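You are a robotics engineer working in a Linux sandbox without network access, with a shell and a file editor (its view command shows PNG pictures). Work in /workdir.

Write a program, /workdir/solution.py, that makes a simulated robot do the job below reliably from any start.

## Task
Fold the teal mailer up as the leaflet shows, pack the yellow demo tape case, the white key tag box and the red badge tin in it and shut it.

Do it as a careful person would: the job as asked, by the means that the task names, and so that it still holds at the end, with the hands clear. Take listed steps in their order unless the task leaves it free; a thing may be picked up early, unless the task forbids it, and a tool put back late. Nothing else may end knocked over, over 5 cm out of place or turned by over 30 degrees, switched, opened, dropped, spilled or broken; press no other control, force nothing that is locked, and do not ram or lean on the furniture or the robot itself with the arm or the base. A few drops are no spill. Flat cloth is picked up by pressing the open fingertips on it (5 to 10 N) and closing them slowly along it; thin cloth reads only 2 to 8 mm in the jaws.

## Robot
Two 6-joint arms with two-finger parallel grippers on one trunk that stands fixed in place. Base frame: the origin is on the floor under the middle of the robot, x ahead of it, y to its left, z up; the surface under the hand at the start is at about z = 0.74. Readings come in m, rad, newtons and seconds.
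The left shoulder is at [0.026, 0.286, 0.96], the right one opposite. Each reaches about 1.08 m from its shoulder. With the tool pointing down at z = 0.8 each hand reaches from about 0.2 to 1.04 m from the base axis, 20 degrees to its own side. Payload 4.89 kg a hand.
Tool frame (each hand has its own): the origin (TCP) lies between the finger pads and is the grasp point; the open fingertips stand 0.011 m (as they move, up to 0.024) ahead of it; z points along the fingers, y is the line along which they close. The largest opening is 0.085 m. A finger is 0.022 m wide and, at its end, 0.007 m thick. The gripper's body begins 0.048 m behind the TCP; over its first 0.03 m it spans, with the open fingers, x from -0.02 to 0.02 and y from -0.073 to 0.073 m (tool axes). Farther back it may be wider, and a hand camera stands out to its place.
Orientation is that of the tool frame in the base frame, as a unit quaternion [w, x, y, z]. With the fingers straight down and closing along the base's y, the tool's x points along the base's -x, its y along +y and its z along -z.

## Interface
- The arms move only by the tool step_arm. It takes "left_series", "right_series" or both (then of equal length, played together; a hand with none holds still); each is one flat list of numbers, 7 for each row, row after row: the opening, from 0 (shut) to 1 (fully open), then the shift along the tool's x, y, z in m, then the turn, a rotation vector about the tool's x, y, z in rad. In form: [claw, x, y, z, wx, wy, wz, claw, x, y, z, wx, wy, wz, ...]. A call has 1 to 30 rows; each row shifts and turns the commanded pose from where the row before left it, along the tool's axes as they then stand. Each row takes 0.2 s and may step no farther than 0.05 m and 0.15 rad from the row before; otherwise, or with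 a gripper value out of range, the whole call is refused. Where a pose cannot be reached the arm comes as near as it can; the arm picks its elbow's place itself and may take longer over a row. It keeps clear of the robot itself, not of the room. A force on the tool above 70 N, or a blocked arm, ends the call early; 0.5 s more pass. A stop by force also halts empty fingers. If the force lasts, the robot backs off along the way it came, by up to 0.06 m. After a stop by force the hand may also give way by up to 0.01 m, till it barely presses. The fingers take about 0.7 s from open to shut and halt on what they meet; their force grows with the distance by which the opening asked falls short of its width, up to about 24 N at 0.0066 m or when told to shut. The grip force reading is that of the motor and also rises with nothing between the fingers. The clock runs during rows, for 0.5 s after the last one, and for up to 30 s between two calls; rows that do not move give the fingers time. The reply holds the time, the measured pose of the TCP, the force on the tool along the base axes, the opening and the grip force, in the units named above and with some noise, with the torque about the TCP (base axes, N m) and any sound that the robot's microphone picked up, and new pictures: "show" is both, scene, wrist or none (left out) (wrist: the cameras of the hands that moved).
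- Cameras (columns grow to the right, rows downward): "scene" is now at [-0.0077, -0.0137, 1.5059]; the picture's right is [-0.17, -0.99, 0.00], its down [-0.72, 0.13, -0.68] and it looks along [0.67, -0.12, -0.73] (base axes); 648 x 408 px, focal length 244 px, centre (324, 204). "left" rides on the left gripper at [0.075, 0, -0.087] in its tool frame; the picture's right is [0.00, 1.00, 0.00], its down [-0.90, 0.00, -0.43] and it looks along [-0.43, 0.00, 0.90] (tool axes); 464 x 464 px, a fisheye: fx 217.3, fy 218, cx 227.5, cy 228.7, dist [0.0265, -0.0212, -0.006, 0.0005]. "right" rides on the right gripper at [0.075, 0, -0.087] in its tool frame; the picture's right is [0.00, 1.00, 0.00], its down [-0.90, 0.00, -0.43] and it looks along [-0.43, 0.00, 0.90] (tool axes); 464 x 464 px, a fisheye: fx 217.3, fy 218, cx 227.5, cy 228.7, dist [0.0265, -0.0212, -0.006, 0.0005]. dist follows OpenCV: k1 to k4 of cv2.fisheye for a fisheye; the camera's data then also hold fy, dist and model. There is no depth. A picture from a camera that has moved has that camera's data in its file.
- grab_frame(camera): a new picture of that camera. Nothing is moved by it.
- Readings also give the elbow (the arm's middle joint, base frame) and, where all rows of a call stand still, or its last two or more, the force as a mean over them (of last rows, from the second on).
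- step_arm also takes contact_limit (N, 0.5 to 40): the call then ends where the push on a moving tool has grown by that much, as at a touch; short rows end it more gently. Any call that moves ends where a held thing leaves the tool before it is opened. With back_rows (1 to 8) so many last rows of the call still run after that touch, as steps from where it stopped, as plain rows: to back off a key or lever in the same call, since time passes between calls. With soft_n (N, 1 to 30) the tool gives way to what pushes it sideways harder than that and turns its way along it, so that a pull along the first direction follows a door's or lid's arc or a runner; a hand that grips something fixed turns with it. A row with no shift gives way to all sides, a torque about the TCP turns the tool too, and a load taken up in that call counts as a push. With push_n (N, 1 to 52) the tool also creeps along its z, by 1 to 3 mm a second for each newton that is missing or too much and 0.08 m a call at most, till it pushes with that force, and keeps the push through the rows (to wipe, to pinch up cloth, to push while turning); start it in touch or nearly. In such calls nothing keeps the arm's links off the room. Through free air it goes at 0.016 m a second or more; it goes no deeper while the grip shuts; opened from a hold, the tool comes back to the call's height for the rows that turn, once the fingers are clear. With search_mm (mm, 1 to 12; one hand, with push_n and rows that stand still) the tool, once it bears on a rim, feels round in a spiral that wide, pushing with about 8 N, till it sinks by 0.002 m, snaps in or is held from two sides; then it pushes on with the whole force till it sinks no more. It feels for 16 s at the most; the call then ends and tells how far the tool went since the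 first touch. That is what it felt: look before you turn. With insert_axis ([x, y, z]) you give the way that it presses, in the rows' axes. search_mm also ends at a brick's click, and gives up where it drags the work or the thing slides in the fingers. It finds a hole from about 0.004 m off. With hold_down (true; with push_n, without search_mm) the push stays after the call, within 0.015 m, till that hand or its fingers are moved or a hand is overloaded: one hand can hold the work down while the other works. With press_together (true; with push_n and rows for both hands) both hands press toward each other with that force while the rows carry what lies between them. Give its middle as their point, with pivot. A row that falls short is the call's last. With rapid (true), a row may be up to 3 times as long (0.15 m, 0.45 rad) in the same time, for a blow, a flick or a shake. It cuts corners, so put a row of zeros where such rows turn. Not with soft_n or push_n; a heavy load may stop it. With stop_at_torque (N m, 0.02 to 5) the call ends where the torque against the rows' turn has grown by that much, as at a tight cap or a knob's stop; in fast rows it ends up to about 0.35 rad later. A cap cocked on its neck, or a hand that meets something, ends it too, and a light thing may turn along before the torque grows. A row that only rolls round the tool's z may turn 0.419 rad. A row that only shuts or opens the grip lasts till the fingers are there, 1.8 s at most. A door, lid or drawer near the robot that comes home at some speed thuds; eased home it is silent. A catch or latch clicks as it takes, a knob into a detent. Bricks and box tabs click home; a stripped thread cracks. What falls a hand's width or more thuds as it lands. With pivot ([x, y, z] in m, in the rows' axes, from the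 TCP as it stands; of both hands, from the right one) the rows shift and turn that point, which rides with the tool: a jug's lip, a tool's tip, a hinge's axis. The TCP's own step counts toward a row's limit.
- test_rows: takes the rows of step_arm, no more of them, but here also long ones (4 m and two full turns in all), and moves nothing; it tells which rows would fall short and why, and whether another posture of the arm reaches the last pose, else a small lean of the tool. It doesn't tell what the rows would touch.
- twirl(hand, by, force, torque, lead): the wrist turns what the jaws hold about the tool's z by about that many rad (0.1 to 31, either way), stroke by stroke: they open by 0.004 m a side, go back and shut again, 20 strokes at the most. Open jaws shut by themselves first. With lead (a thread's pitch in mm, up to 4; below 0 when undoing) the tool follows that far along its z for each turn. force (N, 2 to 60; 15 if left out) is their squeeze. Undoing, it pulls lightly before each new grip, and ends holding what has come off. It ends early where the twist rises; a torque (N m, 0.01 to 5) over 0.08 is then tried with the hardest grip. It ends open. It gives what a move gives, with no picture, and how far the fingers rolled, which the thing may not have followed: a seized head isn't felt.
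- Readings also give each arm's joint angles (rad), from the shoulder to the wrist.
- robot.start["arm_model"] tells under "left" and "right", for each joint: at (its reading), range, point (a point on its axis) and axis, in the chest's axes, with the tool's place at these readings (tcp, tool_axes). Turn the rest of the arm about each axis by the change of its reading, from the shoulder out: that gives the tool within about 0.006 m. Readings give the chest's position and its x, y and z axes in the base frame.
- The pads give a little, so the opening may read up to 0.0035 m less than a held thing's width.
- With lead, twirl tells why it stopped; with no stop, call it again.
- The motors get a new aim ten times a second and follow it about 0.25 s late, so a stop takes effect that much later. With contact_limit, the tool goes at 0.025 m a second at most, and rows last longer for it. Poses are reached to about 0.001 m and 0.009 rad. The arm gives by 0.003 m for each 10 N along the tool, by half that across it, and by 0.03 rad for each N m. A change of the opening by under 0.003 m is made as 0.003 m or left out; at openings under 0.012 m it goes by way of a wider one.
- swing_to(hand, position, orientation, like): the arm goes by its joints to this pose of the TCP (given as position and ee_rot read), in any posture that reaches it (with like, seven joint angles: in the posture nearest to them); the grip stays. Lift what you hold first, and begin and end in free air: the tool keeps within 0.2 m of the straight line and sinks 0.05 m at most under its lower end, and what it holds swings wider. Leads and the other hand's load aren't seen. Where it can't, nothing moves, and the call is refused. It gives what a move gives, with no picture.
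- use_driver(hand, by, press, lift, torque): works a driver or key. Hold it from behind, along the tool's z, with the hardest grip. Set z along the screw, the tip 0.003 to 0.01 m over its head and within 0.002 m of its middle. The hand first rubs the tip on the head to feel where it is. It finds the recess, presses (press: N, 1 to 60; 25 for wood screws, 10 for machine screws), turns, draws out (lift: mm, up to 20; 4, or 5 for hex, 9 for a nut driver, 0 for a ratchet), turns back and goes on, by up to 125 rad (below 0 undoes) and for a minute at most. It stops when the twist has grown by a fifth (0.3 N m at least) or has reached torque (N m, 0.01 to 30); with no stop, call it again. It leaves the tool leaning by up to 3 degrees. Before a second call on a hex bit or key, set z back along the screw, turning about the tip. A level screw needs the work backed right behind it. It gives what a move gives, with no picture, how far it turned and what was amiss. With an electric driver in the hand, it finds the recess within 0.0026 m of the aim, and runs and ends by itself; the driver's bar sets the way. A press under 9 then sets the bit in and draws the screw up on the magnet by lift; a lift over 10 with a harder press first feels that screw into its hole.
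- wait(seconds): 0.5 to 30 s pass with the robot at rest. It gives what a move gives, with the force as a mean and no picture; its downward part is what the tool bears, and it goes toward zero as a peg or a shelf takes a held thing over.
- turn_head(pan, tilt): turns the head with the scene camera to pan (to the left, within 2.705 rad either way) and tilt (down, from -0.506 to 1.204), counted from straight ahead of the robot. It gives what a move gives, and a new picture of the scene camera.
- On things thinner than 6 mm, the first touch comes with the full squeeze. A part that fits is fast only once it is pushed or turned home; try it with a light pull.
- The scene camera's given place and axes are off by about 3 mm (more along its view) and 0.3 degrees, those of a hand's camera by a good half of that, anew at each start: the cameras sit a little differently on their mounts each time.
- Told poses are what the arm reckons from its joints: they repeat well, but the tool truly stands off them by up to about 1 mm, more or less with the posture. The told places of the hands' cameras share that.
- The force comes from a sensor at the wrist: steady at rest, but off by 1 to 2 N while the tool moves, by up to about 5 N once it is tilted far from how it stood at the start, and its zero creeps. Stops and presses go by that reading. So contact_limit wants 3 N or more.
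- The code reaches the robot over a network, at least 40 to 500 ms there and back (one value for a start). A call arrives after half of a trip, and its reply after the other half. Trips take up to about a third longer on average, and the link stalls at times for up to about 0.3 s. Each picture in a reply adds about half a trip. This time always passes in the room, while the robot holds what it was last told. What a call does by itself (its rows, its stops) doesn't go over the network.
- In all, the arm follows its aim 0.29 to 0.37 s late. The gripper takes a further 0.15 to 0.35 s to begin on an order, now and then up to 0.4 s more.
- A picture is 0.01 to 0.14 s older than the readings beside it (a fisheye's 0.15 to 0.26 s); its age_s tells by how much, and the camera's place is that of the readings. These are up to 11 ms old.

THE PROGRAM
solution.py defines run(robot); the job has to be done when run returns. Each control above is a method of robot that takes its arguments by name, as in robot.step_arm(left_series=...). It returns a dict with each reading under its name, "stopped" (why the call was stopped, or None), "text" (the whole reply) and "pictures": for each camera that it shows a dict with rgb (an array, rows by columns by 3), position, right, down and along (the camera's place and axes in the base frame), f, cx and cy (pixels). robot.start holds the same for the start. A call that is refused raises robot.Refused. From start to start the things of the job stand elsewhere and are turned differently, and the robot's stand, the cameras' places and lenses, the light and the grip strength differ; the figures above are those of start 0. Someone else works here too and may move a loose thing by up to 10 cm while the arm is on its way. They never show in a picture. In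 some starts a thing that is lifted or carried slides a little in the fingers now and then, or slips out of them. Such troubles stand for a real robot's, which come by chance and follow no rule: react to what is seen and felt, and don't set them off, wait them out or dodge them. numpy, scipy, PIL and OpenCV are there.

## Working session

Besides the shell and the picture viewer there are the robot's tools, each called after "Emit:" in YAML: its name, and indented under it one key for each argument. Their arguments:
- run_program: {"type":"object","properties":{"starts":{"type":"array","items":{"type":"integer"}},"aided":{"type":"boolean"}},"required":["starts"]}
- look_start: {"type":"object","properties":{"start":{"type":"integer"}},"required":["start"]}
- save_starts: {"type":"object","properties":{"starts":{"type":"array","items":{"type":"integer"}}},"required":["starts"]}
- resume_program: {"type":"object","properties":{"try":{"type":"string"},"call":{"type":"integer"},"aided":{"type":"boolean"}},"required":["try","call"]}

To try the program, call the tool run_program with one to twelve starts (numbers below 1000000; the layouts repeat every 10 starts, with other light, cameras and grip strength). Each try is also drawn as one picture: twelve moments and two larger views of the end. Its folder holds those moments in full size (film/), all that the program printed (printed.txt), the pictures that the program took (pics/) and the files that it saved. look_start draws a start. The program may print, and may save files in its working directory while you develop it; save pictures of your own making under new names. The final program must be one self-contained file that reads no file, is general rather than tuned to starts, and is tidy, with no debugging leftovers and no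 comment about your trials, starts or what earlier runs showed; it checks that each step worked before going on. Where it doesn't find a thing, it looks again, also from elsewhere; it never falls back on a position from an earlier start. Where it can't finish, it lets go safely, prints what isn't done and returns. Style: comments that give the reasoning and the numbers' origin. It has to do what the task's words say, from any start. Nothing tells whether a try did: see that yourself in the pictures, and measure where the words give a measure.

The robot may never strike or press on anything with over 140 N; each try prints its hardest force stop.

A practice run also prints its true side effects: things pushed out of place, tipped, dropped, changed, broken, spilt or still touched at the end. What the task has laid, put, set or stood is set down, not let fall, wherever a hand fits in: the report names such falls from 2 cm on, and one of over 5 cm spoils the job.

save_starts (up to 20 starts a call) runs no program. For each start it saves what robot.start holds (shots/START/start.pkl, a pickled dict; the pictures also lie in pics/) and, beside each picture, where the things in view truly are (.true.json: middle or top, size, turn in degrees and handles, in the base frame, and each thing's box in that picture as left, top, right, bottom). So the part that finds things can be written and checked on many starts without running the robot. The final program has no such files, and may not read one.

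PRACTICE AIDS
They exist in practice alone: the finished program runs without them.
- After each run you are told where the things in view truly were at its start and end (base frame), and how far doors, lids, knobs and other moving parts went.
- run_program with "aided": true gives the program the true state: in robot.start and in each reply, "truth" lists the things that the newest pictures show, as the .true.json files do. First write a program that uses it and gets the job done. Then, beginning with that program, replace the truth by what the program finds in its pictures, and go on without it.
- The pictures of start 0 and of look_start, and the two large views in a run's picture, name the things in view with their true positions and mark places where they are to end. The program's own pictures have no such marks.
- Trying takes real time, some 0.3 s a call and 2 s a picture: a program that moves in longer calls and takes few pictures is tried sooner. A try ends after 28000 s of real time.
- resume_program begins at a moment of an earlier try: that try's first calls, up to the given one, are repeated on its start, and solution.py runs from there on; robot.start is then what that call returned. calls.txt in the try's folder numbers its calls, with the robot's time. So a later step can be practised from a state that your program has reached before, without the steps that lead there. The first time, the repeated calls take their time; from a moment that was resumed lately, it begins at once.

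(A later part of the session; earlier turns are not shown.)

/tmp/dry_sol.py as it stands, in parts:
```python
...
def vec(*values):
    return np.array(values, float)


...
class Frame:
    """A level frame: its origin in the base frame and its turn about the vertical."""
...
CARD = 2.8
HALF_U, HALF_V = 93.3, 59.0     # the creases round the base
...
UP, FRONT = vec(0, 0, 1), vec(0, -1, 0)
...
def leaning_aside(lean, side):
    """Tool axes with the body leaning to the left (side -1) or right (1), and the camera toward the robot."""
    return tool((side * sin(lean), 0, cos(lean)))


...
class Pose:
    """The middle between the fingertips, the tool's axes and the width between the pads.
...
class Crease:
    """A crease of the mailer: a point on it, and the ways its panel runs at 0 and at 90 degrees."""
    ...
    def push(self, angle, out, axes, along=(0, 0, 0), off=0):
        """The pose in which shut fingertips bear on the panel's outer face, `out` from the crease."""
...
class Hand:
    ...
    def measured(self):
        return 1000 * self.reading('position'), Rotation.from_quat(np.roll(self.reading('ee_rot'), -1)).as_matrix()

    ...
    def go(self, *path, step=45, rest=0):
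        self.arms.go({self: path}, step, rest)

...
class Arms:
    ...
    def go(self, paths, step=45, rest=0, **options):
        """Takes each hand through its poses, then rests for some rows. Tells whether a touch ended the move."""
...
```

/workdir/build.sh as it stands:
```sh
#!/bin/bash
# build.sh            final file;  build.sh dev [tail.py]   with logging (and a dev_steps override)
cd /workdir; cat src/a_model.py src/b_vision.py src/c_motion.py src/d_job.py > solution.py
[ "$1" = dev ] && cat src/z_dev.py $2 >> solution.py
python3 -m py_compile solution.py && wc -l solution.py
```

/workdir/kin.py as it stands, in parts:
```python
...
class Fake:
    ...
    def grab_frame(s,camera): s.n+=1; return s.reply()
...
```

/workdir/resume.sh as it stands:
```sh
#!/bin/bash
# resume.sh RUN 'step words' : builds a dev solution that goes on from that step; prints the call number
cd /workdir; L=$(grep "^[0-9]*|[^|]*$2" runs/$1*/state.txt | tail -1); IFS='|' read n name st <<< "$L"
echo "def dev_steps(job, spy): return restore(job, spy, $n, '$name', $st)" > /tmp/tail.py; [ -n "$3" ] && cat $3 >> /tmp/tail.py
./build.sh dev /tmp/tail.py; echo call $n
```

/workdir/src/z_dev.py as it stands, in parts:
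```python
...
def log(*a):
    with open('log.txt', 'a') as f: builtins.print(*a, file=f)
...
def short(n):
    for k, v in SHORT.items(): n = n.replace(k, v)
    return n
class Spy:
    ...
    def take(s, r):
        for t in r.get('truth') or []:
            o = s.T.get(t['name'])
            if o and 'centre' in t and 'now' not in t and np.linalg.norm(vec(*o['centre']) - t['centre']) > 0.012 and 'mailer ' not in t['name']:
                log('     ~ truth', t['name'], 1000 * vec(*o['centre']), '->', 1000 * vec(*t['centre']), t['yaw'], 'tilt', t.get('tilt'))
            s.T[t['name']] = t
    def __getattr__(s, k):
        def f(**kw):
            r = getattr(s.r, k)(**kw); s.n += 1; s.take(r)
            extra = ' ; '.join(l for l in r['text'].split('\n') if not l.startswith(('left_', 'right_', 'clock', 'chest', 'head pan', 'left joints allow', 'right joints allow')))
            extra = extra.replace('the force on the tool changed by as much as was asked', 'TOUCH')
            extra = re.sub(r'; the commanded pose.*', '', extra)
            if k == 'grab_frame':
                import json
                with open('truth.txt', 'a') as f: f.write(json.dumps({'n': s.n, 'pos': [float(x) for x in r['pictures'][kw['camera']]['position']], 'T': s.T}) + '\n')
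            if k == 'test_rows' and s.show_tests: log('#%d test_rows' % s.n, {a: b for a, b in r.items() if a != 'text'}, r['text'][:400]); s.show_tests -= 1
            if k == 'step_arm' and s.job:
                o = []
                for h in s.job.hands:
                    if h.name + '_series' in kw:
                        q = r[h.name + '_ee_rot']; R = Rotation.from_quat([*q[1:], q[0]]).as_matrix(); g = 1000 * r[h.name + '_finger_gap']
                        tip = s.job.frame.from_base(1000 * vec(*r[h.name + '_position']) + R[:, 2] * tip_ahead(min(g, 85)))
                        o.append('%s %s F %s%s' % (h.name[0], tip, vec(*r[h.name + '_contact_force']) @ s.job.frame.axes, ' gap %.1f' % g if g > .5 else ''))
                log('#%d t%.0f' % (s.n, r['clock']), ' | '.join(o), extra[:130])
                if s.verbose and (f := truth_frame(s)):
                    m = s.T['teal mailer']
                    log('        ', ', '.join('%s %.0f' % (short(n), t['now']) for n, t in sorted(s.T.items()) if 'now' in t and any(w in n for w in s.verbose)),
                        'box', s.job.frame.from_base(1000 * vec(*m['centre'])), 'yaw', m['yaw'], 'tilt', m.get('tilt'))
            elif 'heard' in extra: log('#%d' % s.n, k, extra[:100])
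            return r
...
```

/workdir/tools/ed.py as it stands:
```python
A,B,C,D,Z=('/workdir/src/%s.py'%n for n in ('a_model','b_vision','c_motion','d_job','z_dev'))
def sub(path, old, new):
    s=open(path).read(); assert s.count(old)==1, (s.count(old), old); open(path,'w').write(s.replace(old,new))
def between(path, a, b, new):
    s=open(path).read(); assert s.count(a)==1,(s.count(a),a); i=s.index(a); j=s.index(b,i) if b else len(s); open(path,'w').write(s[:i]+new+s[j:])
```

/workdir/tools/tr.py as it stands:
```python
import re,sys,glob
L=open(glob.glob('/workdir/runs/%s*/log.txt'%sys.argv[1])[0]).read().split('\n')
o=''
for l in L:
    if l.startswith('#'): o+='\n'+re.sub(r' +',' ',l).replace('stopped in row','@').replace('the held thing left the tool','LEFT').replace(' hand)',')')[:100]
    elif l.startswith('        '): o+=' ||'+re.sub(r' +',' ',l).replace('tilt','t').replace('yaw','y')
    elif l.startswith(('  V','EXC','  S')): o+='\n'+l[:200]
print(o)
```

```bash
cd /workdir && python3 tools/tr.py 054 | cut -c1-260 | sed -n '20,140p' | sed 's/ Lin -\?0,//; s/ Ltop -\?0,//; s/ Rin -\?0,//; s/, Rtop -\?0//; s/ Lout -\?0,//; s/, Rout -\?0//'
```

```text
#38 t90 r [-20.8 14.3 31.4] F [-2. 16.5 40. ]  || Bwall 150, LBear -27, Lin 1, Ltop -1, RBear -27 box [-3.1 -4.4 1.3] y -88.0 t 0
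#40 t104 r [ 62.8 138.8 70.7] F [-0.2 0.2 -0.2]  || Bwall 99, LBear -42, Lin 1, Ltop -1, RBear -42 box [-3.1 -4.4 2.3] y -88.0 t 0
#41 t107 r [221. 131.1 141.2] F [-0.1 0.5 0.1]  || Bwall 99, LBear -42, Lin 1, Ltop -1, RBear -42 box [-3.1 -4.4 2.3] y -88.0 t 0
#42 t110 r [261.8 61.3 140.7] F [-1. 1.1 0.9]  || Bwall 99, LBear -42, Lin 1, Ltop -1, RBear -42 box [-3.1 -4.4 2.3] y -88.0 t 0
#43 t111 l [-190.4 -2.1 12.4] F [ 0.5 -0.3 -1.8]  || Bwall 99, LBear -42, Lin 1, Ltop -1, RBear -42 box [-3.1 -4.4 2.3] y -88.0 t 0
#44 t115 l [-215.6 59.5 159.8] F [ 0.2 0.3 -1.3] | r [216.7 60.4 161.6] F [-0.1 1.3 0.6]  || Bwall 99, LBear -42, Lin 1, Ltop -1, RBear -42 box [-3.1 -4.4 2.3] y -88.0 t 0
  V #47 mailer True match 0.93 seen err [-0.3  1.4 -0.3  0. ] used [-0.3  1.4 -0.3  0. ] Bwall 101/98.7 0.2s
#48 t120 l [ -34.3 -160.2 40.1] F [ 1.3 -0.4 -1.6] | r [ 73. -35.7 31. ] F [-0.6 0.5 0.6]  || Bwall 99, LBear -42, Lin 1, Ltop -1, RBear -42 box [ 0.3 -1.4 2.3] y -88.0 t 0
#49 t121 r [ 60.7 -14.3 20.7] F [-1.1 1. 1.4]  || Bwall 99, LBear -42, Lin 1, Ltop -1, RBear -42 box [ 0.3 -1.4 2.3] y -88.0 t 0
#50 t124 r [ 60.8 -14.2 5. ] F [-1.2 1.3 2.5] @ 11 (right): TOUCH || Bwall 99, LBear -42, Lin 1, Ltop -1, RBear -42 box [ 0.3 -1.4 1.3] y -88.0 t 0
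#51 t126 r [ 60.9 -13.9 3.5] F [-0.8 -2.5 29.5]  || Bwall 99, LBear -42, Lin 1, Ltop -1, RBear -42 box [ 0.3 -1.4 1.3] y -88.0 t 0
#52 t128 l [ -35.2 -127.4 -23.5] F [-0.2 -4.7 -2.2]  || Bwall 98, LBear -42, Lin 1, Ltop -1, RBear -42 box [ 0.4 -0.4 1.3] y -89.0 t 0
#53 t134 l [-28.2 -67.1 56.6] F [-0.7 -3.4 -1.5]  || Bwall 98, LBear -42, Lin 1, Ltop -1, RBear -42 box [0.4 0.6 1.3] y -89.0 t 0
#54 t137 l [ -34.7 -116.8 27.2] F [ 0.7 -0.1 -1.2]  || Bwall 98, LBear -42, Lin 1, Ltop -1, RBear -42 box [0.4 0.6 1.3] y -89.0 t 0
#55 t138 r [ 60.9 -13.8 15.2] F [-1. 1.1 0.4]  || Bwall 98, LBear -42, Lin 1, Ltop -1, RBear -42 box [0.4 0.6 1.3] y -89.0 t 0
#56 t140 r [189.5 -15.8 25.6] F [-1.3 1.2 1.2]  || Bwall 98, LBear -42, Lin 1, Ltop -1, RBear -42 box [0.4 0.6 1.3] y -89.0 t 0
#57 t141 r [189.2 -4.4 20.5] F [-0.6 0.7 1.5]  || Bwall 98, LBear -42, Lin 1, Ltop -1, RBear -42 box [0.4 0.6 1.3] y -89.0 t 0
#58 t143 r [190.3 -3.3 4.8] F [-1.4 1.9 3.1] @ 10 (right): TOUCH || Bwall 98, LBear -42, Lin 1, Ltop -1, RBear -42 box [ 1.4 -0.4 1.3] y -89.0 t 0
#59 t146 r [190.4 -3.4 3.5] F [-4. -2.7 37.1]  || Bwall 98, LBear -42, Lin 1, Ltop -1, RBear -42, Rin 1, Rtop -1 box [1.4 0.6 2.3] y -89.0 t 0
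#60 t148 l [-29.1 -70.6 56.2] F [-0.4 -3.2 -1.7]  || Bwall 98, LBear -42, Lin 1, Ltop -1, RBear -42, Rin 1, Rout 1, Rtop -1 box [1.4 0.6 4.3] y -89.0 t 1
#61 t154 l [-21.5 -21.1 32.9] F [-0.1 -3.1 17.9]  || Bwall 98, LBear -42, Lin 1, Ltop -1, RBear -42, Rin 1, Rtop -1 box [1.5 3.6 1.3] y -90.0 t 0
#63 t166 l [ -35.9 -114.9 69.9] F [ 1. 0.2 -1.3]  || Bwall 98, LBear -42, Lin 1, Ltop -1, RBear -42, Rin 1, Rtop -1 box [1.5 3.6 2.3] y -90.0 t 0
#64 t167 l [ -60.9 -115.6 119.7] F [ 0.9 0.1 -1.6]  || Bwall 98, LBear -42, Lin 1, Ltop -1, RBear -42, Rin 1, Rtop -1 box [1.5 3.6 2.3] y -90.0 t 0
#65 t169 r [189.9 -4. 12.5] F [-0.5 1.6 0.9]  || Bwall 98, LBear -42, Lin 1, Ltop -1, RBear -42, Rin 1, Rtop -1 box [1.5 3.6 1.3] y -90.0 t 0
#66 t171 l [-216.4 59.6 159.5] F [ 0.5 -0. -1. ] | r [215.2 59.9 160.4] F [-0.4 1.2 0.9]  || Bwall 98, LBear -42, Lin 1, Ltop -1, RBear -42, Rin 1, Rtop -1 box [1.5 3.6 1.3] y -90.0 t 0
  V #69 mailer True match 0.95 seen err [-2.5 -0.6 -0.3  0.1] used [-2.5 -0.6 -0.3  0.1] Fwall 87/86.8, Bwall 100/98.2 0.3s
  S Bwall 98, Fwall 87, LBear -42, LFear -11, RBear -42, RFear -11 []
#70 t177 l [-44.2 -61.7 85.2] F [ 0.2 -0.4 -1. ] gap 41.6  || Bwall 98, LBear -42, Lin 1, Ltop -1, RBear -42, Rin 1, Rtop -1 box [2.5 0.6 1.3] y -90.0 t 0
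#71 t180 l [-33.1 -59.1 46. ] F [ 0.8 0.5 -0.4] gap 41.6  || Bwall 98, LBear -42, Lin 1, Ltop -1, RBear -42, Rin 1, Rtop -1 box [2.5 0.6 1.3] y -90.0 t 0
#72 t182 l [-33.5 -59.2 46.5] F [ 0.3 0.2 -0.7] gap 2.8  || Bwall 97, LBear -41, Lin 1, Ltop -1, RBear -42, Rin 1, Rtop -1 box [2.5 0.6 2.3] y -90.0 t 0
#73 t183 r [215.4 59.9 160.4] F [-1.1 1.1 1.3]  || Bwall 97, LBear -41, Lin 1, Ltop -1, RBear -42, Rin 1, Rtop -1 box [2.5 0.6 2.3] y -90.0 t 0
  V #75 mailer True match 0.94 seen err [-4.5 -0.7 -0.3  0.1] used [-2.5 -0.6 -0.3  0.1] Bwall 98/97.1 0.0s
#76 t188 r [ 115.1 -104.2 21.6] F [-1.5 2.4 1.4]  || Bwall 95, LBear -41, Lin 1, Ltop -1, RBear -42, Rin 1, Rtop -1 box [2.5 0.6 2.3] y -90.0 t 0
#77 t194 r [ 57.6 -26.6 11.4] F [-1.1 2.8 1.1]  || Bwall 93, LBear -41, Lin 1, Ltop -1, RBear -41, Rin 1, Rtop -1 box [ 2.5 -0.4 2.3] y -90.0 t 0
#79 t204 r [149.8 -15.6 50.3] F [-1.5 1.8 1.5]  || Bwall 93, LBear -41, Lin 1, Ltop -1, RBear -41, Rin 1, Rtop -1 box [2.5 0.6 2.3] y -90.0 t 0
#80 t205 r [214.9 59.6 161.4] F [-0.5 1. 0.6]  || Bwall 92, LBear -41, Lin 1, Ltop -1, RBear -41, Rin 1, Rtop -1 box [2.5 0.6 2.3] y -90.0 t 0
  V #82 mailer True match 0.95 seen err [-5.  -0.7 -0.3  0.1] used [-2.5 -0.6 -0.3  0.1] RFear 88/89.0, Bwall 94/92.5 0.2s
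#83 t210 r [ 97.1 113.3 21.9] F [-1.3 2.4 1.5]  || Bwall 92, LBear -41, Lin 1, Ltop -1, RBear -41, Rin 1, Rtop -1 box [2.5 0.6 2.3] y -90.0 t 0
#84 t217 r [55.4 26.5 10.2] F [-0.7 2.4 2. ]  || Bwall 91, LBear -41, Lin 1, Ltop -1, RBear 150, Rin 1, Rtop -1 box [2.5 0.6 2.3] y -89.0 t 0
#86 t227 r [150.1 14.8 50.2] F [-1.5 2.5 1.5]  || Bwall 90, LBear -41, Lin 1, Ltop -1, RBear 88, Rin 1, Rtop -1 box [2.5 0.6 2.3] y -90.0 t 0
#87 t228 r [215.1 60. 161.7] F [-0.4 1.3 1.1]  || Bwall 90, LBear -41, Lin 1, Ltop -1, RBear 88, Rin 1, Rtop -1 box [2.5 0.6 2.3] y -90.0 t 0
  V #89 mailer True match 0.95 seen err [-3.5 -0.6 -0.3  0.1] used [-2.5 -0.6 -0.3  0.1] RBear 86/88.5, Bwall 91/89.9 0.1s
#90 t232 l [-33.6 -58.9 45.7] F [ 0. 0.1 -0.8] gap 30.1  || Bwall 90, LBear -41, Lin 1, Ltop -1, RBear 88, Rin 1, Rtop -1 box [2.5 0.6 1.3] y -90.0 t 0
#91 t234 l [-52.2 -59.4 108.4] F [ 0.2 0.1 -1.4] gap 30.1  || Bwall 90, LBear -41, Lin 1, Ltop -1, RBear 88, Rin 1, Rtop -1 box [2.5 0.6 1.3] y -90.0 t 0
#92 t235 l [-220.9 -36.1 144.4] F [-0.2 -0.2 -0.9] gap 30.1  || Bwall 90, LBear -41, Lin 1, Ltop -1, RBear 88, Rin 1, Rtop -1 box [2.5 0.6 1.3] y -90.0 t 0
#93 t238 l [-216.4 59.2 158.8] F [ 0.3 0.2 -1.2] | r [215.1 60.1 161.4] F [-0.7 1.7 0.8]  || Bwall 90, LBear -41, Lin 1, Ltop -1, RBear 88, Rin 1, Rtop -1 box [2.5 0.6 1.3] y -90.0 t 0
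  V #96 mailer True match 0.95 seen err [-1.  -1.1 -0.3  0.1] used [-1.  -1.1 -0.3  0.1] Bwall 91/89.9 0.1s
#97 t245 r [ 43.1 -62. 87.1] F [-0.3 0.9 0.8] gap 42.0  || Bwall 90, LBear -41, Lin 1, Ltop -1, RBear 88, Rin 1, Rtop -1 box [1. 1.1 1.3] y -90.0 t 0
#98 t247 r [ 32.5 -59.3 46.8] F [0.3 1. 0.9] gap 42.0  || Bwall 90, LBear -41, Lin 1, Ltop -1, RBear 88, Rin 1, Rtop -1 box [1. 1.1 1.3] y -90.0 t 0
#99 t249 r [ 33. -59.1 47.1] F [-0.3 1.3 0.7] gap 2.8  || Bwall 90, LBear -41, Lin 1, Ltop -1, RBear 88, Rin 1, Rtop -1 box [1. 0.1 2.3] y -90.0 t 0
#100 t250 l [-216.5 58.4 159.2] F [ 0.1 0.4 -0.7]  || Bwall 90, LBear -41, Lin 1, Ltop -1, RBear 88, Rin 1, Rtop -1 box [1. 0.1 2.3] y -90.0 t 0
  V #102 mailer True match 0.95 seen err [ 2.  -0.1 -0.3  0.1] used [-1.  -0.1 -0.3  0.1] Bwall 90/89.4 0.1s
#103 t255 l [-115.6 -104.5 20.5] F [ 0.5 0.9 -2.7]  || Bwall 89, LBear -41, Lin 1, Ltop -1, RBear 88, Rin 1, Rtop -1 box [1. 0.1 2.3] y -90.0 t 0
#104 t261 l [-58. -26.7 10.8] F [ 0.8 2.2 -2.6]  || Bwall 89, LBear -41, Lin 1, Ltop -1, RBear 88, Rin 1, Rtop -1 box [ 1. -0.9 2.3] y -90.0 t 0
#106 t271 l [-150.2 -15.7 50. ] F [ 0.8 0.5 -1.3]  || Bwall 89, LBear -41, Lin 1, Ltop -1, RBear 88, Rin 1, Rtop -1 box [1. 0.1 2.3] y -90.0 t 0
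#107 t273 l [-216.2 58.6 159.7] F [ 0.4 -0.2 -0.9]  || Bwall 89, LBear -41, Lin 1, Ltop -1, RBear 88, Rin 1, Rtop -1 box [1. 0.1 2.3] y -90.0 t 0
  V #109 mailer True match 0.95 seen err [ 2.5 -0.1 -0.3  0.1] used [-1.  -0.1 -0.3  0.1] LFear 86/87.9, Bwall 90/89.0 0.1s
#110 t277 l [-97.9 112.9 21.7] F [ 0.4 0.9 -2. ]  || Bwall 89, LBear -41, Lin 1, Ltop -1, RBear 88, Rin 1, Rtop -1 box [1. 0.1 2.3] y -90.0 t 0
#111 t284 l [-56. 25.5 9.8] F [ 0.6 -0.5 -2.1]  || Bwall 88, LBear 146, Lin 1, Ltop -1, RBear 88, Rin 1, Rtop -1 box [1. 1.1 2.3] y -90.0 t 0
#113 t294 l [-150.6 14.4 49.7] F [ 1.2 1. -2.5]  || Bwall 88, LBear 86, Lin 1, Ltop -1, RBear 88, Rin 1, Rtop -1 box [1. 0.1 2.3] y -90.0 t 0
#114 t296 l [-215.9 58.1 159.8] F [ 0.7 0.1 -1.7]  || Bwall 88, LBear 86, Lin 1, Ltop -1, RBear 88, Rin 1, Rtop -1 box [1. 0.1 2.3] y -90.0 t 0
  V #116 mailer True match 0.95 seen err [ 3.  -0.1 -0.3  0.1] used [-1.  -0.1 -0.3  0.1] LBear 86/85.6, Bwall 89/88.2 0.1s
  S Bwall 88, Fwall 90, LBear 86, LFear 71, RBear 88, RFear 72 []
#117 t299 r [ 33.6 -77.7 47. ] F [-0.4 1.3 0.4] gap 2.8  || Bwall 88, LBear 86, Lin 1, Ltop -1, RBear 88, Rin 1, Rtop -1 box [ 1.9 -17.9 2.3] y -90.0 t 0
#118 t300 l [-215.7 58.7 159.7] F [ 0.3 0.3 -1.1]  || Bwall 88, LBear 86, Lin 1, Ltop -1, RBear 88, Rin 1, Rtop -1 box [1.2 0.8 2.3] y -90.0 t 0
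  V #120 mailer True match 0.95 seen err [ 2.8 -0.8 -0.3  0.2] used [-1.2 -0.8 -0.3  0.2] Bwall 89/88.3 0.0s
#121 t305 l [-229.5 -52.6 -24.5] F [ 0.6 0.8 -2.3]  || Bwall 88, LBear 86, Lin 1, Ltop -1, RBear 88, Rin 1, Rtop -1 box [1.2 0.8 2.3] y -90.0 t 0
#122 t311 l [-100.7 -1.2 129.2] F [ 0. 1.2 -1.3]  || Bwall 88, LBear 88, Lin 9, Lout 69, Ltop 32, RBear 88, Rin 1, Rtop -1 box [ 1.2 -0.2 2.3] y -90.0 t 0
#123 t314 l [-52.2 -1. 112.5] F [-0.2 0.5 -0.4]  || Bwall 88, LBear 90, Lin 10, Lout 90, Ltop 37, RBear 88, Rin 1, Rtop -1 box [ 1.2 -0.2 2.3] y -90.0 t 0
#124 t316 l [-79. -0.8 91.8] F [ 0.2 0.6 -0.5] gap 68.3  || Bwall 88, LBear 90, Lin 10, Lout 90, Ltop 37, RBear 88, Rin 1, Rtop -1 box [ 1.2 -0.2 2.3] y -90.0 t 0
#125 t318 l [-66.7 -0.6 62.6] F [-0.4 0.3 0.5] gap 68.3  || Bwall 88, LBear 90, Lin 12, Lout 90, Ltop 78, RBear 88, Rin 1, Rtop -1 box [ 1.2 -0.2 2.3] y -90.0 t 0
#126 t320 l [-69. -1. 38.6] F [0.2 0.3 0.8] gap 56.0  || Bwall 88, LBear 90, Lin 26, Lout 90, Ltop 99, RBear 88, Rin 1, Rtop -1 box [ 0.2 -0.2 1.3] y -89.0 t 0
#127 t323 l [-80.2 -1.1 15.6] F [1.5 0.6 0.7] gap 32.9  || Bwall 88, LBear 90, Lin 59, Lout 90, Ltop 99, RBear 88, Rin 1, Rtop -1 box [ 0.2 -0.2 2.3] y -89.0 t 0
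#128 t326 l [-88.6 -1. 19.5] F [ 4. -1.4 0. ] gap 14.3  || Bwall 88, LBear 90, Lin 104, Lout 90, Ltop 71, RBear 88, Rin 1, Rout 1, Rtop -1 box [-0.8 -0.2 2.3] y -89.0 t 1
#129 t329 l [-89.8 -0.9 18.3] F [ 1.1 -0.6 -0.3] gap 9.1  || Bwall 88, LBear 90, Lin 110, Lout 90, Ltop 70, RBear 88, Rin 1, Rout 1, Rtop -1 box [ 0.2 -0.2 2.3] y -89.0 t 1
#130 t330 l [-90. -0.8 18.7] F [-0.2 -0.4 0. ] gap 40.3  || Bwall 88, LBear 90, Lin 101, Lout 90, Ltop 78, RBear 88, Rin 1, Rout 1, Rtop -1 box [ 0.2 -0.2 2.3] y -89.0 t 1
#131 t332 l [-90.1 -1. 91.9] F [ 0.4 -0.6 -0.6] gap 40.3  || Bwall 88, LBear 90, Lin 101, Lout 90, Ltop 78, RBear 88, Rin 1, Rout 1, Rtop -1 box [ 0.2 -0.2 2.3] y -90.0 t 1
#132 t333 l [-88.6 -1.4 88.4] F [-0.7 -0.2 0. ]  || Bwall 88, LBear 90, Lin 101, Lout 90, Ltop 79, RBear 88, Rin 1, Rout 1, Rtop -1 box [ 0.2 -0.2 2.3] y -90.0 t 0
#133 t336 l [-88.3 -1. 74.7] F [-0.1 -0.2 1. ] heard: click, click ; @ 9 (left): TOUCH || Bwall 88, LBear 90, Lin 99, Lout 90, Ltop 80, RBear 88, Rin 1, Rout 1, Rtop -1 box [ 0.2 -0.2 2.3] y -90.0 t 0
#134 t338 l [-87. -1. 72.7] F [-1.4 -3.7 21.3]  || Bwall 88, LBear 90, Lin 86, Lout 90, Ltop 94, RBear 88, Rin 1, Rout 1, Rtop -1 box [ 0.2 -0.2 1.3] y -90.0 t 0
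#135 t339 l [-88.3 -1.2 86.1] F [-0. -0.3 -0.7]  || Bwall 88, LBear 90, Lin 86, Lout 90, Ltop 93, RBear 88, Rin 1, Rout 1, Rtop -1 box [ 0.2 -0.2 2.3] y -89.0 t 0
#136 t340 l [-88.7 -0.5 113.1] F [-0.3 -0.3 -0.6]  || Bwall 88, LBear 90, Lin 86, Lout 90, Ltop 93, RBear 88, Rin 1, Rout 1, Rtop -1 box [ 0.2 -0.2 2.3] y -90.0 t 0
#137 t342 l [-214.7 60.5 160.6] F [ 0.3 -0.1 -1.5]  || Bwall 88, LBear 90, Lin 86, Lout 90, Ltop 93, RBear 88, Rin 1, Rout 1, Rtop -1 box [ 0.2 -0.2 2.3] y -90.0 t 0
  V #139 mailer True match 0.96 seen err [ 4.3  0.2 -0.3  0.2] used [-0.2  0.2 -0.3  0.2] lid 0/0.7, Bwall 89/88.4 0.1s
  S Bwall 88, Fwall 90, LBear 90, LFear 90, Lin 86, Lout 90, Ltop 93, RBear 88, RFear 72 []
#140 t346 r [ 32.9 -59.2 46.4] F [0. 1.4 0.5] gap 30.1  || Bwall 88, LBear 90, Lin 86, Lout 90, Ltop 93, RBear 88, Rin 1, Rout 1, Rtop -1 box [ 0.2 -0.2 1.3] y -90.0 t 0
#141 t347 r [ 51.4 -59.5 109. ] F [0.2 1.5 1.2] gap 30.1  || Bwall 88, LBear 90, Lin 86, Lout 90, Ltop 93, RBear 88, Rin 1, Rout 1, Rtop -1 box [ 0.2 -0.2 1.3] y -90.0 t 0
#142 t349 r [220. -35.3 145.9] F [-0.6 1.3 0.3] gap 30.1  || Bwall 88, LBear 90, Lin 86, Lout 90, Ltop 93, RBear 88, Rin 1, Rout 1, Rtop -1 box [ 0.2 -0.2 1.3] y -90.0 t 0
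#143 t352 l [-214.9 60.7 160.4] F [ 0.9 -0.1 -1.2] | r [213.7 60.2 161. ] F [-0.3 1.3 0.6]  || Bwall 88, LBear 90, Lin 86, Lout 90, Ltop 93, RBear 88, Rin 1, Rout 1, Rtop -1 box [ 0.2 -0.2 1.3] y -90.0 t 0
  V #146 mailer True match 0.96 seen err [-0.7  0.2 -0.3 -0.1] used [-0.7  0.2 -0.3 -0.1] lid 1/0.7, Bwall 89/88.4 0.1s
#147 t358 l [-43.8 -61.7 85.5] F [-0.3 -0.1 -0.6] gap 41.6  || Bwall 88, LBear 90, Lin 86, Lout 90, Ltop 93, RBear 88, Rin 1, Rout 1, Rtop -1 box [ 0.7 -0.2 1.3] y -90.0 t 0
#148 t361 l [-33.1 -59.3 45.9] F [ 0.2 0.1 -0.3] gap 41.6  || Bwall 88, LBear 90, Lin 86, Lout 90, Ltop 93, RBear 88, Rin 1, Rout 1, Rtop -1 box [ 0.7 -0.2 1.3] y -90.0 t 0
#149 t363 l [-32.6 -59.3 46.2] F [-0.3 0.3 -0.8] gap 2.8  || Bwall 88, LBear 90, Lin 86, Lout 90, Ltop 93, RBear 88, Rin 1, Rout 1, Rtop -1 box [ 1.7 -0.2 2.3] y -90.0 t 0
#150 t364 r [214. 60.7 160.9] F [-0. 1.6 1. ]  || Bwall 88, LBear 90, Lin 86, Lout 90, Ltop 93, RBear 88, Rin 1, Rout 1, Rtop -1 box [ 1.7 -0.2 2.3] y -90.0 t 0
  V #152 mailer True match 0.95 seen err [-3.2  0.2 -0.3 -0.1] used [-1.7  0.2 -0.3 -0.1] lid 1/0.5, Bwall 89/88.5 0.0s
#153 t368 r [230.2 -50.9 -23. ] F [-0.9 2.1 1.5]  || Bwall 88, LBear 90, Lin 86, Lout 90, Ltop 93, RBear 88, Rin 1, Rout 1 box [ 1.7 -0.2 2.3] y -90.0 t 0
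#154 t375 r [ 99.5 -0.8 129.9] F [-1.1 2.1 1.5]  || Bwall 88, LBear 90, Lin 86, Lout 90, Ltop 93, RBear 88, Rin 1, Rout 1 box [ 1.7 -0.2 2.3] y -90.0 t 0
#155 t378 r [ 51.4 -0.1 112.4] F [-0.7 1.7 1.6]  || Bwall 88, LBear 90, Lin 86, Lout 90, Ltop 93, RBear 88, Rin 1, Rout 1 box [ 1.7 -0.2 2.3] y -90.0 t 0
#156 t380 r [78.1 -0.2 91.4] F [-1.3 1.7 1.4] gap 67.9  || Bwall 88, LBear 90, Lin 86, Lout 90, Ltop 93, RBear 88, Rin 1, Rout 4 box [ 1.7 -0.2 2.3] y -90.0 t 0
#157 t382 r [65.7 0.2 64.4] F [-0.3 2.1 4.2] gap 69.3  || Bwall 89, LBear 90, Lin 86, Lout 90, Ltop 93, RBear 90, Rin 1, Rout 4 box [ 1.7 -0.2 2.3] y -90.0 t 1
#158 t385 r [68.9 0.4 40.6] F [0.5 0.8 4.2] gap 59.5  || Bwall 89, LBear 90, Lin 86, Lout 90, Ltop 93, RBear 110, Rin 1, Rout 4 box [ 1.7 -0.2 2.3] y -90.0 t 1
#159 t388 r [79.5 0.2 18.5] F [-1.7 1.2 5.4] gap 39.9  || Bwall 89, LBear 90, Lin 86, Lout 90, Ltop 93, RBear 115, Rin 1, Rout 4, Rtop 17 box [ 1.7 -0.2 2.3] y -91.0 t 1
#160 t391 r [88.5 -0.1 21.5] F [-0.1 -0.4 2.3] gap 35.3 @ 13 (right): LEFT || Bwall 88, LBear 90, Lin 87, Lout 90, Ltop 93, RBear 97, Rin 1, Rout 4, Rtop 17 box [0.7 0.8 2.3] y -90.0 t 0
#162 t394 r [89.5 -0.4 21.4] F [-0.5 -0.9 3. ] gap 35.3  || Bwall 88, LBear 90, Lin 87, Lout 90, Ltop 93, RBear 96, Rin 1, Rout 4, Rtop 17 box [0.7 0.8 1.3] y -90.0 t 0
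#163 t400 r [89.6 -0.4 21.4] F [-0.2 -1.1 3.9] gap 35.3  || Bwall 88, LBear 90, Lin 87, Lout 90, Ltop 93, RBear 96, Rin 1, Rout 4, Rtop 17 box [0.7 0.8 1.3] y -90.0 t 0
EXC Trouble('the right inner wall has not come down') [('g', 1581), ('fold_side_walls', 1094), ('new', 1533), ('lock_side_wall', 1113)]
```

```bash
cd /workdir && ls runs/054_start36/film runs/054_start36/pics | tail -45; tail -22 runs/054_start36/calls.txt | cut -c1-200; grep -n "Rout\|^#15[2-5]" runs/049_start37/log.txt | head -5 | cut -c1-200
```

```text
05_143s.png
06_166s.png
07_201s.png
08_245s.png
09_294s.png
10_347s.png
11_400s.png

runs/054_start36/pics:
025_right.json
025_right.png
064_left.json
064_left.png
065_right.json
065_right.png
091_left.json
091_left.png
092_right.json
092_right.png
099_right.json
099_right.png
108_right.json
108_right.png
117_right.json
117_right.png
123_left.json
123_left.png
124_right.json
124_right.png
131_left.json
131_left.png
139_left.json
139_left.png
148_left.json
148_left.png
152_left.json
152_left.png
173_left.json
173_left.png
180_left.json
180_left.png
181_right.json
181_right.png
187_right.json
187_right.png
142 348.7 s step_arm
143 351.9 s step_arm
144 353.1 s wait
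145 353.3 s grab_frame
146 353.7 s grab_frame
147 358.1 s step_arm
148 360.7 s step_arm
149 362.6 s step_arm
150 363.6 s step_arm
151 364.8 s wait
152 365.0 s grab_frame
153 368.5 s step_arm
154 375.2 s step_arm
155 377.8 s step_arm
156 380.2 s step_arm
157 382.2 s step_arm
158 384.8 s step_arm
159 387.8 s step_arm
160 390.9 s step_arm
161 392.1 s wait
162 393.5 s step_arm
163 400.1 s step_arm
138:#152 t408 l [-89.4  -0.1  19.3] F [ 0.6 -1.3  0. ] gap 40.0 
139:#153 t410 l [-89.6   0.   19.4] F [-1.5 -0.7  0.2] gap 9.2 
140:#154 t412 r [ 33.5 -59.2  46.5] F [-0.3  0.4 -0.4] gap 34.1 
141:#155 t414 r [219.2 -19.5 142. ] F [-0.4  0.  -0.2] gap 34.1 
206:  S Bwall 90, Fwall 90, LBear 90, LFear 90, Lin 88, Lout 90, Ltop 91, RBear 90, RFear 90, Rin 86, Rout 90, Rtop 94 [('case', [-351.0, 272.0, 43.0], 0, 0), ('box', [-342.0, 62.0, 17.0], 191, 0), ('
```

View /workdir/runs/054_start36/film.png

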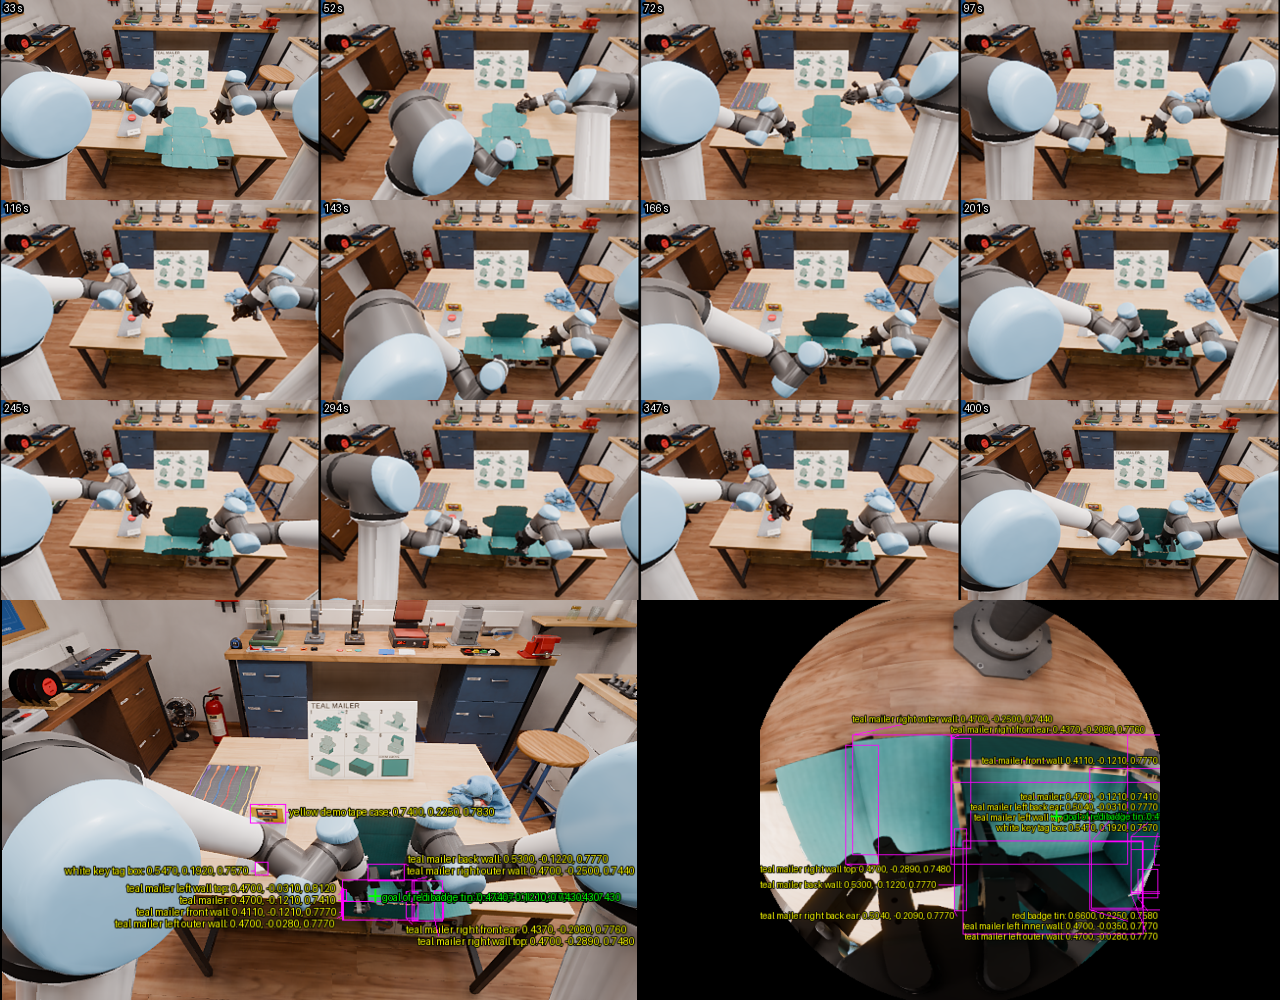

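```bash
cd /workdir && python3 - <<'EOF'
exec(open('tools/ed.py').read())
sub(Z, """        for t in r.get('truth') or []:
            o =""", """        s.fresh = {t['name'] for t in r.get('truth') or []}
        for t in r.get('truth') or []:
            o =""")
sub(Z, """'%s %.0f' % (short(n), t['now']) for n, t in sorted(s.T.items()) if 'now' in t and any""", """'%s %.0f%s' % (short(n), t['now'], '?' * (n not in s.fresh)) for n, t in sorted(s.T.items()) if 'now' in t and any""")
EOF
cat > /tmp/t5.py <<'EOF'
_steps = dev_steps
def dev_steps(job, spy):
    out = _steps(job, spy); spy.verbose = ('back wall', 'right back ear', 'right front ear', 'right outer wall', 'right wall top', 'right inner wall')
    job.let_go = lambda: None; spy.n = 152
    job.arms.frame = Frame(469.8, -119.3, 739.75, -90.1)
    job.left.gripping, job.left.held, job.left.gap = True, 2.8, 2.8
    job.right.gripping, job.right.held, job.right.gap = False, 0, 0
    for h in job.hands: h.tcp, h.axes = h.measured()
    def f():
        hand = job.right; s = 1
        crease = Crease((HALF_U * s, 0, CARD / 2), (s, 0, 0), UP)
        axes = lambda lean: leaning_aside(lean, s)
        lifting = lambda angle: crease.push(angle, 133, axes(52 - 0.08 * angle), (0, np.clip(angle - 65, -45, 0), 0))
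        hand.go(*(Pose(vec(s * u, v, w), axes(52)) for u, v, w in ((275, -55, 60), (262, -55, -24), (230, -52, -24))), step=25)
        log(sorted(map(short, spy.fresh)))
        for a in range(0, 91, 10):
            hand.go(lifting(a), step=10)
            spy.grab_frame(camera='right'); log(sorted(map(short, spy.fresh)))
    return [('t', f)]
EOF
./resume.sh 054_start36 'lock the side' /tmp/t5.py
```

```text
1626 solution.py
call 116
```

Emit:
resume_program:
  try: "054_start36"
  call: 152
  aided: true

```text
start 36: the program ran to its end; ended at 386 s after 21 calls; force stops 0; side effects: tape mailer front is still touched; picture: runs/055_start36/film.png
truly, at the start (base frame, m): teal mailer middle [0.582, -0.121, 0.741], turned -76.0 degrees; yellow demo tape case middle [0.74, 0.225, 0.783], turned -90.0 degrees; teal mailer inside top [0.586, -0.12, 0.743], turned -76.0 degrees; white key tag box middle [0.547, 0.192, 0.757], turned -73.0 degrees; red badge tin middle [0.66, 0.225, 0.758], turned -90.0 degrees; order board middle [0.65, 0.225, 0.744], turned -90.0 degrees; green patch plug middle [0.762, 0.368, 0.754], turned -90.0 degrees; yellow patch plug middle [0.762, 0.328, 0.754], turned -90.0 degrees; red patch plug middle [0.762, 0.408, 0.754], turned -90.0 degrees; teal mailer right front ear middle [0.52, -0.256, 0.741], turned to -0.0 degrees (shut 90.0, open 0.0); blue patch plug middle [0.762, 0.448, 0.754], turned -90.0 degrees; teal mailer front wall middle [0.49, -0.143, 0.741], turned to 0.0 degrees (shut 90.0, open 0.0); teal mailer right outer wall middle [0.613, -0.246, 0.741], turned to -0.0 degrees (shut 90.0, open 0.0); orange patch plug middle [0.762, 0.488, 0.754], turned -90.0 degrees; teal mailer right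 wall top middle [0.622, -0.284, 0.741], turned to 0.0 degrees (shut 90.0, open 0.0); teal mailer right inner wall middle [0.632, -0.321, 0.741], turned to 0.0 degrees (shut 90.0, open 0.0)
truly, at the end (base frame, m): teal mailer middle [0.469, -0.122, 0.742], turned -90.0 degrees; yellow demo tape case middle [0.74, 0.225, 0.783], turned -90.0 degrees; teal mailer inside top [0.473, -0.122, 0.743], turned -90.0 degrees; white key tag box middle [0.547, 0.192, 0.757], turned -73.0 degrees; red badge tin middle [0.66, 0.225, 0.758], turned -90.0 degrees; teal mailer front wall middle [0.41, -0.122, 0.776], turned to 90.2 degrees (shut 90.0, open 0.0); teal mailer right lid wing middle [0.529, -0.231, 0.87], turned to 0.3 degrees (shut 90.0, open 0.0); teal mailer left front ear middle [0.437, -0.032, 0.775], turned to 89.5 degrees (shut 90.0, open 0.0); teal mailer left wall top middle [0.469, -0.032, 0.812], turned to 92.9 degrees (shut 90.0, open 0.0); teal mailer left inner wall middle [0.469, -0.036, 0.777], turned to 86.5 degrees (shut 90.0, open 0.0); teal mailer left outer wall middle [0.469, -0.029, 0.777], turned to 89.6 degrees (shut 90.0, open 0.0); teal mailer left back ear middle [0.503, -0.032, 0.777], turned to 89.5 degrees (shut 90.0, open 0.0); teal mailer right back ear middle [0.502, -0.213, 0.777], turned to 88.2 degrees (shut 90.0, open 0.0); teal mailer right front ear middle [0.435, -0.218, 0.775], turned to 75.8 degrees (shut 90.0, open 0.0); teal mailer back wall middle [0.529, -0.122, 0.778], turned to 88.6 degrees (shut 90.0, open 0.0); teal mailer lid middle [0.53, -0.122, 0.87], turned to 0.4 degrees (shut 90.0, open 0.0)
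truly, parts that move: teal mailer right front ear turns from 90 (shut) to 0 (open) degrees: -0 at the start, -25.7 to 151.4 on the way, 75.8 at the end; teal mailer front wall turns from 90 (shut) to 0 (open) degrees: 0 at the start, -2.5 to 147.4 on the way, 90.2 at the end; teal mailer right outer wall turns from 90 (shut) to 0 (open) degrees: -0 at the start, -0 to 22 on the way, 21.9 at the end; teal mailer right wall top turns from 90 (shut) to 0 (open) degrees: 0 at the start, -1.2 to 42.3 on the way, 17.3 at the end; teal mailer right inner wall turns from 90 (shut) to 0 (open) degrees: 0 at the start, -1.4 to 13.9 on the way, -1.4 at the end; teal mailer right back ear turns from 90 (shut) to 0 (open) degrees: 0 at the start, -76.4 to 150.4 on the way, 88.2 at the end; teal mailer left back ear turns from 90 (shut) to 0 (open) degrees: 0 at the start, -76.4 to 145.9 on the way, 89.5 at the end; teal mailer left wall top turns from 90 (shut) to 0 (open) degrees: 0 at the start, -1 to 99.4 on the way, 92.9 at the end
The mailer is folded, packed and shut.
```

```bash
cd /workdir && cat runs/055*/log.txt | cut -c1-260
```

```text
== t
#153 t368 r [229.9 -53.2 -23. ] F [-1.1  2.5  1.3] 
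         Bwall 88, RFear 72?, Rin 1, Rout 1, Rtop -0 box [ 2.7 -0.8  2.2] yaw -90.0 tilt 0
['Bwall', 'Fwall', 'LBear', 'LFear', 'Lin', 'Lout', 'Ltop', 'Rin', 'Rout', 'Rtop', 'inside', 'lid', 'red badge tin', 'teal mailer', 'white key tag box', 'yellow demo tape case']
#154 t370 r [230.7 -45.6  -4.9] F [-1.   1.3  1.4] 
         Bwall 88, RFear 72?, Rin 2, Rout 5, Rtop 3 box [1.7 0.2 2.2] yaw -89.0 tilt 0
['Bwall', 'Fwall', 'LBear', 'LFear', 'Lin', 'Lout', 'Ltop', 'Rin', 'Rout', 'Rtop', 'inside', 'lid', 'red badge tin', 'teal mailer', 'white key tag box', 'yellow demo tape case']
#156 t372 r [228.9 -46.3  17.5] F [-1.3  2.2  0.8] 
         Bwall 88, RFear 72?, Rin 6, Rout 9, Rtop 7 box [2.7 0.2 2.2] yaw -90.0 tilt 0
['Bwall', 'Fwall', 'LBear', 'LFear', 'Lin', 'Lout', 'Ltop', 'Rin', 'Rout', 'Rtop', 'inside', 'lid', 'red badge tin', 'teal mailer', 'white key tag box', 'yellow demo tape case']
#158 t373 r [223.8 -45.8  39.7] F [-0.6  2.5  0.6] 
         Bwall 88, RFear 72?, Rin 12, Rout 12, Rtop 13 box [1.7 0.2 2.2] yaw -90.0 tilt 0
['Bwall', 'Fwall', 'LBear', 'LFear', 'Lin', 'Lout', 'Ltop', 'Rin', 'Rout', 'Rtop', 'inside', 'lid', 'red badge tin', 'teal mailer', 'white key tag box', 'yellow demo tape case']
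#160 t375 r [214.  -35.7  61.1] F [-0.3  1.8  0. ] 
         Bwall 88, RFear 73, Rin 14, Rout 15, Rtop 22 box [1.7 1.2 2.2] yaw -90.0 tilt 0
['Bwall', 'Fwall', 'LBear', 'LFear', 'Lin', 'Lout', 'Ltop', 'RFear', 'Rin', 'Rout', 'Rtop', 'inside', 'red badge tin', 'teal mailer', 'white key tag box', 'yellow demo tape case']
#162 t377 r [201.2 -26.   80.7] F [-0.7  1.9  0.5] 
         Bwall 88, RFear 74, Rin 13, Rout 14, Rtop 37 box [1.7 1.2 2.2] yaw -90.0 tilt 0
['Bwall', 'Fwall', 'LBear', 'LFear', 'Lin', 'Lout', 'Ltop', 'RFear', 'Rin', 'Rout', 'Rtop', 'inside', 'red badge tin', 'teal mailer', 'white key tag box', 'yellow demo tape case']
#164 t378 r [184.9 -15.6  96.6] F [-0.   2.4  0.3] 
         Bwall 88?, RFear 75, Rin 12, Rout 22, Rtop 42 box [2.7 2.2 3.2] yaw -90.0 tilt 1
['Fwall', 'LBear', 'LFear', 'Lin', 'Lout', 'Ltop', 'RFear', 'Rin', 'Rout', 'Rtop', 'Rwing', 'inside', 'red badge tin', 'teal mailer', 'white key tag box', 'yellow demo tape case']
#166 t380 r [166.2  -6.2 110.2] F [-1.1  1.9  1.3] 
         Bwall 88, RFear 76, Rin -1, Rout 22?, Rtop 17 box [2.7 0.2 2.2] yaw -90.0 tilt 0
['Bwall', 'Fwall', 'LBear', 'LFear', 'Lin', 'Lout', 'Ltop', 'RFear', 'Rin', 'Rtop', 'Rwing', 'inside', 'red badge tin', 'teal mailer', 'white key tag box', 'yellow demo tape case']
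#168 t382 r [145.5  -0.9 121.2] F [-1.1  2.2  1.5] 
         Bwall 88, RBear 88, RFear 76, Rin -1, Rout 22?, Rtop 17? box [ 2.7 -0.8  2.2] yaw -90.0 tilt 0
['Bwall', 'Fwall', 'LBear', 'LFear', 'Lin', 'Lout', 'Ltop', 'RBear', 'RFear', 'Rin', 'Rwing', 'inside', 'red badge tin', 'teal mailer', 'white key tag box', 'yellow demo tape case']
#170 t384 r [122.7  -0.8 127.3] F [-1.2  2.4  1.5] 
         Bwall 88, RBear 88, RFear 76, Rin -1?, Rout 22?, Rtop 17 box [ 2.7 -0.8  2.2] yaw -90.0 tilt 0
['Bwall', 'Fwall', 'LBear', 'LFear', 'Lin', 'Lout', 'Ltop', 'RBear', 'RFear', 'Rtop', 'Rwing', 'inside', 'red badge tin', 'teal mailer', 'white key tag box', 'yellow demo tape case']
#172 t386 r [100.   -0.8 129.1] F [-1.1  2.6  1. ] 
         Bwall 89, RBear 88, RFear 76, Rin -1?, Rout 22?, Rtop 17? box [ 2.7 -0.8  2.2] yaw -90.0 tilt 0
['Bwall', 'Fwall', 'LBear', 'LFear', 'Lin', 'Lout', 'Ltop', 'RBear', 'RFear', 'Rwing', 'inside', 'lid', 'red badge tin', 'teal mailer', 'white key tag box', 'yellow demo tape case']
```

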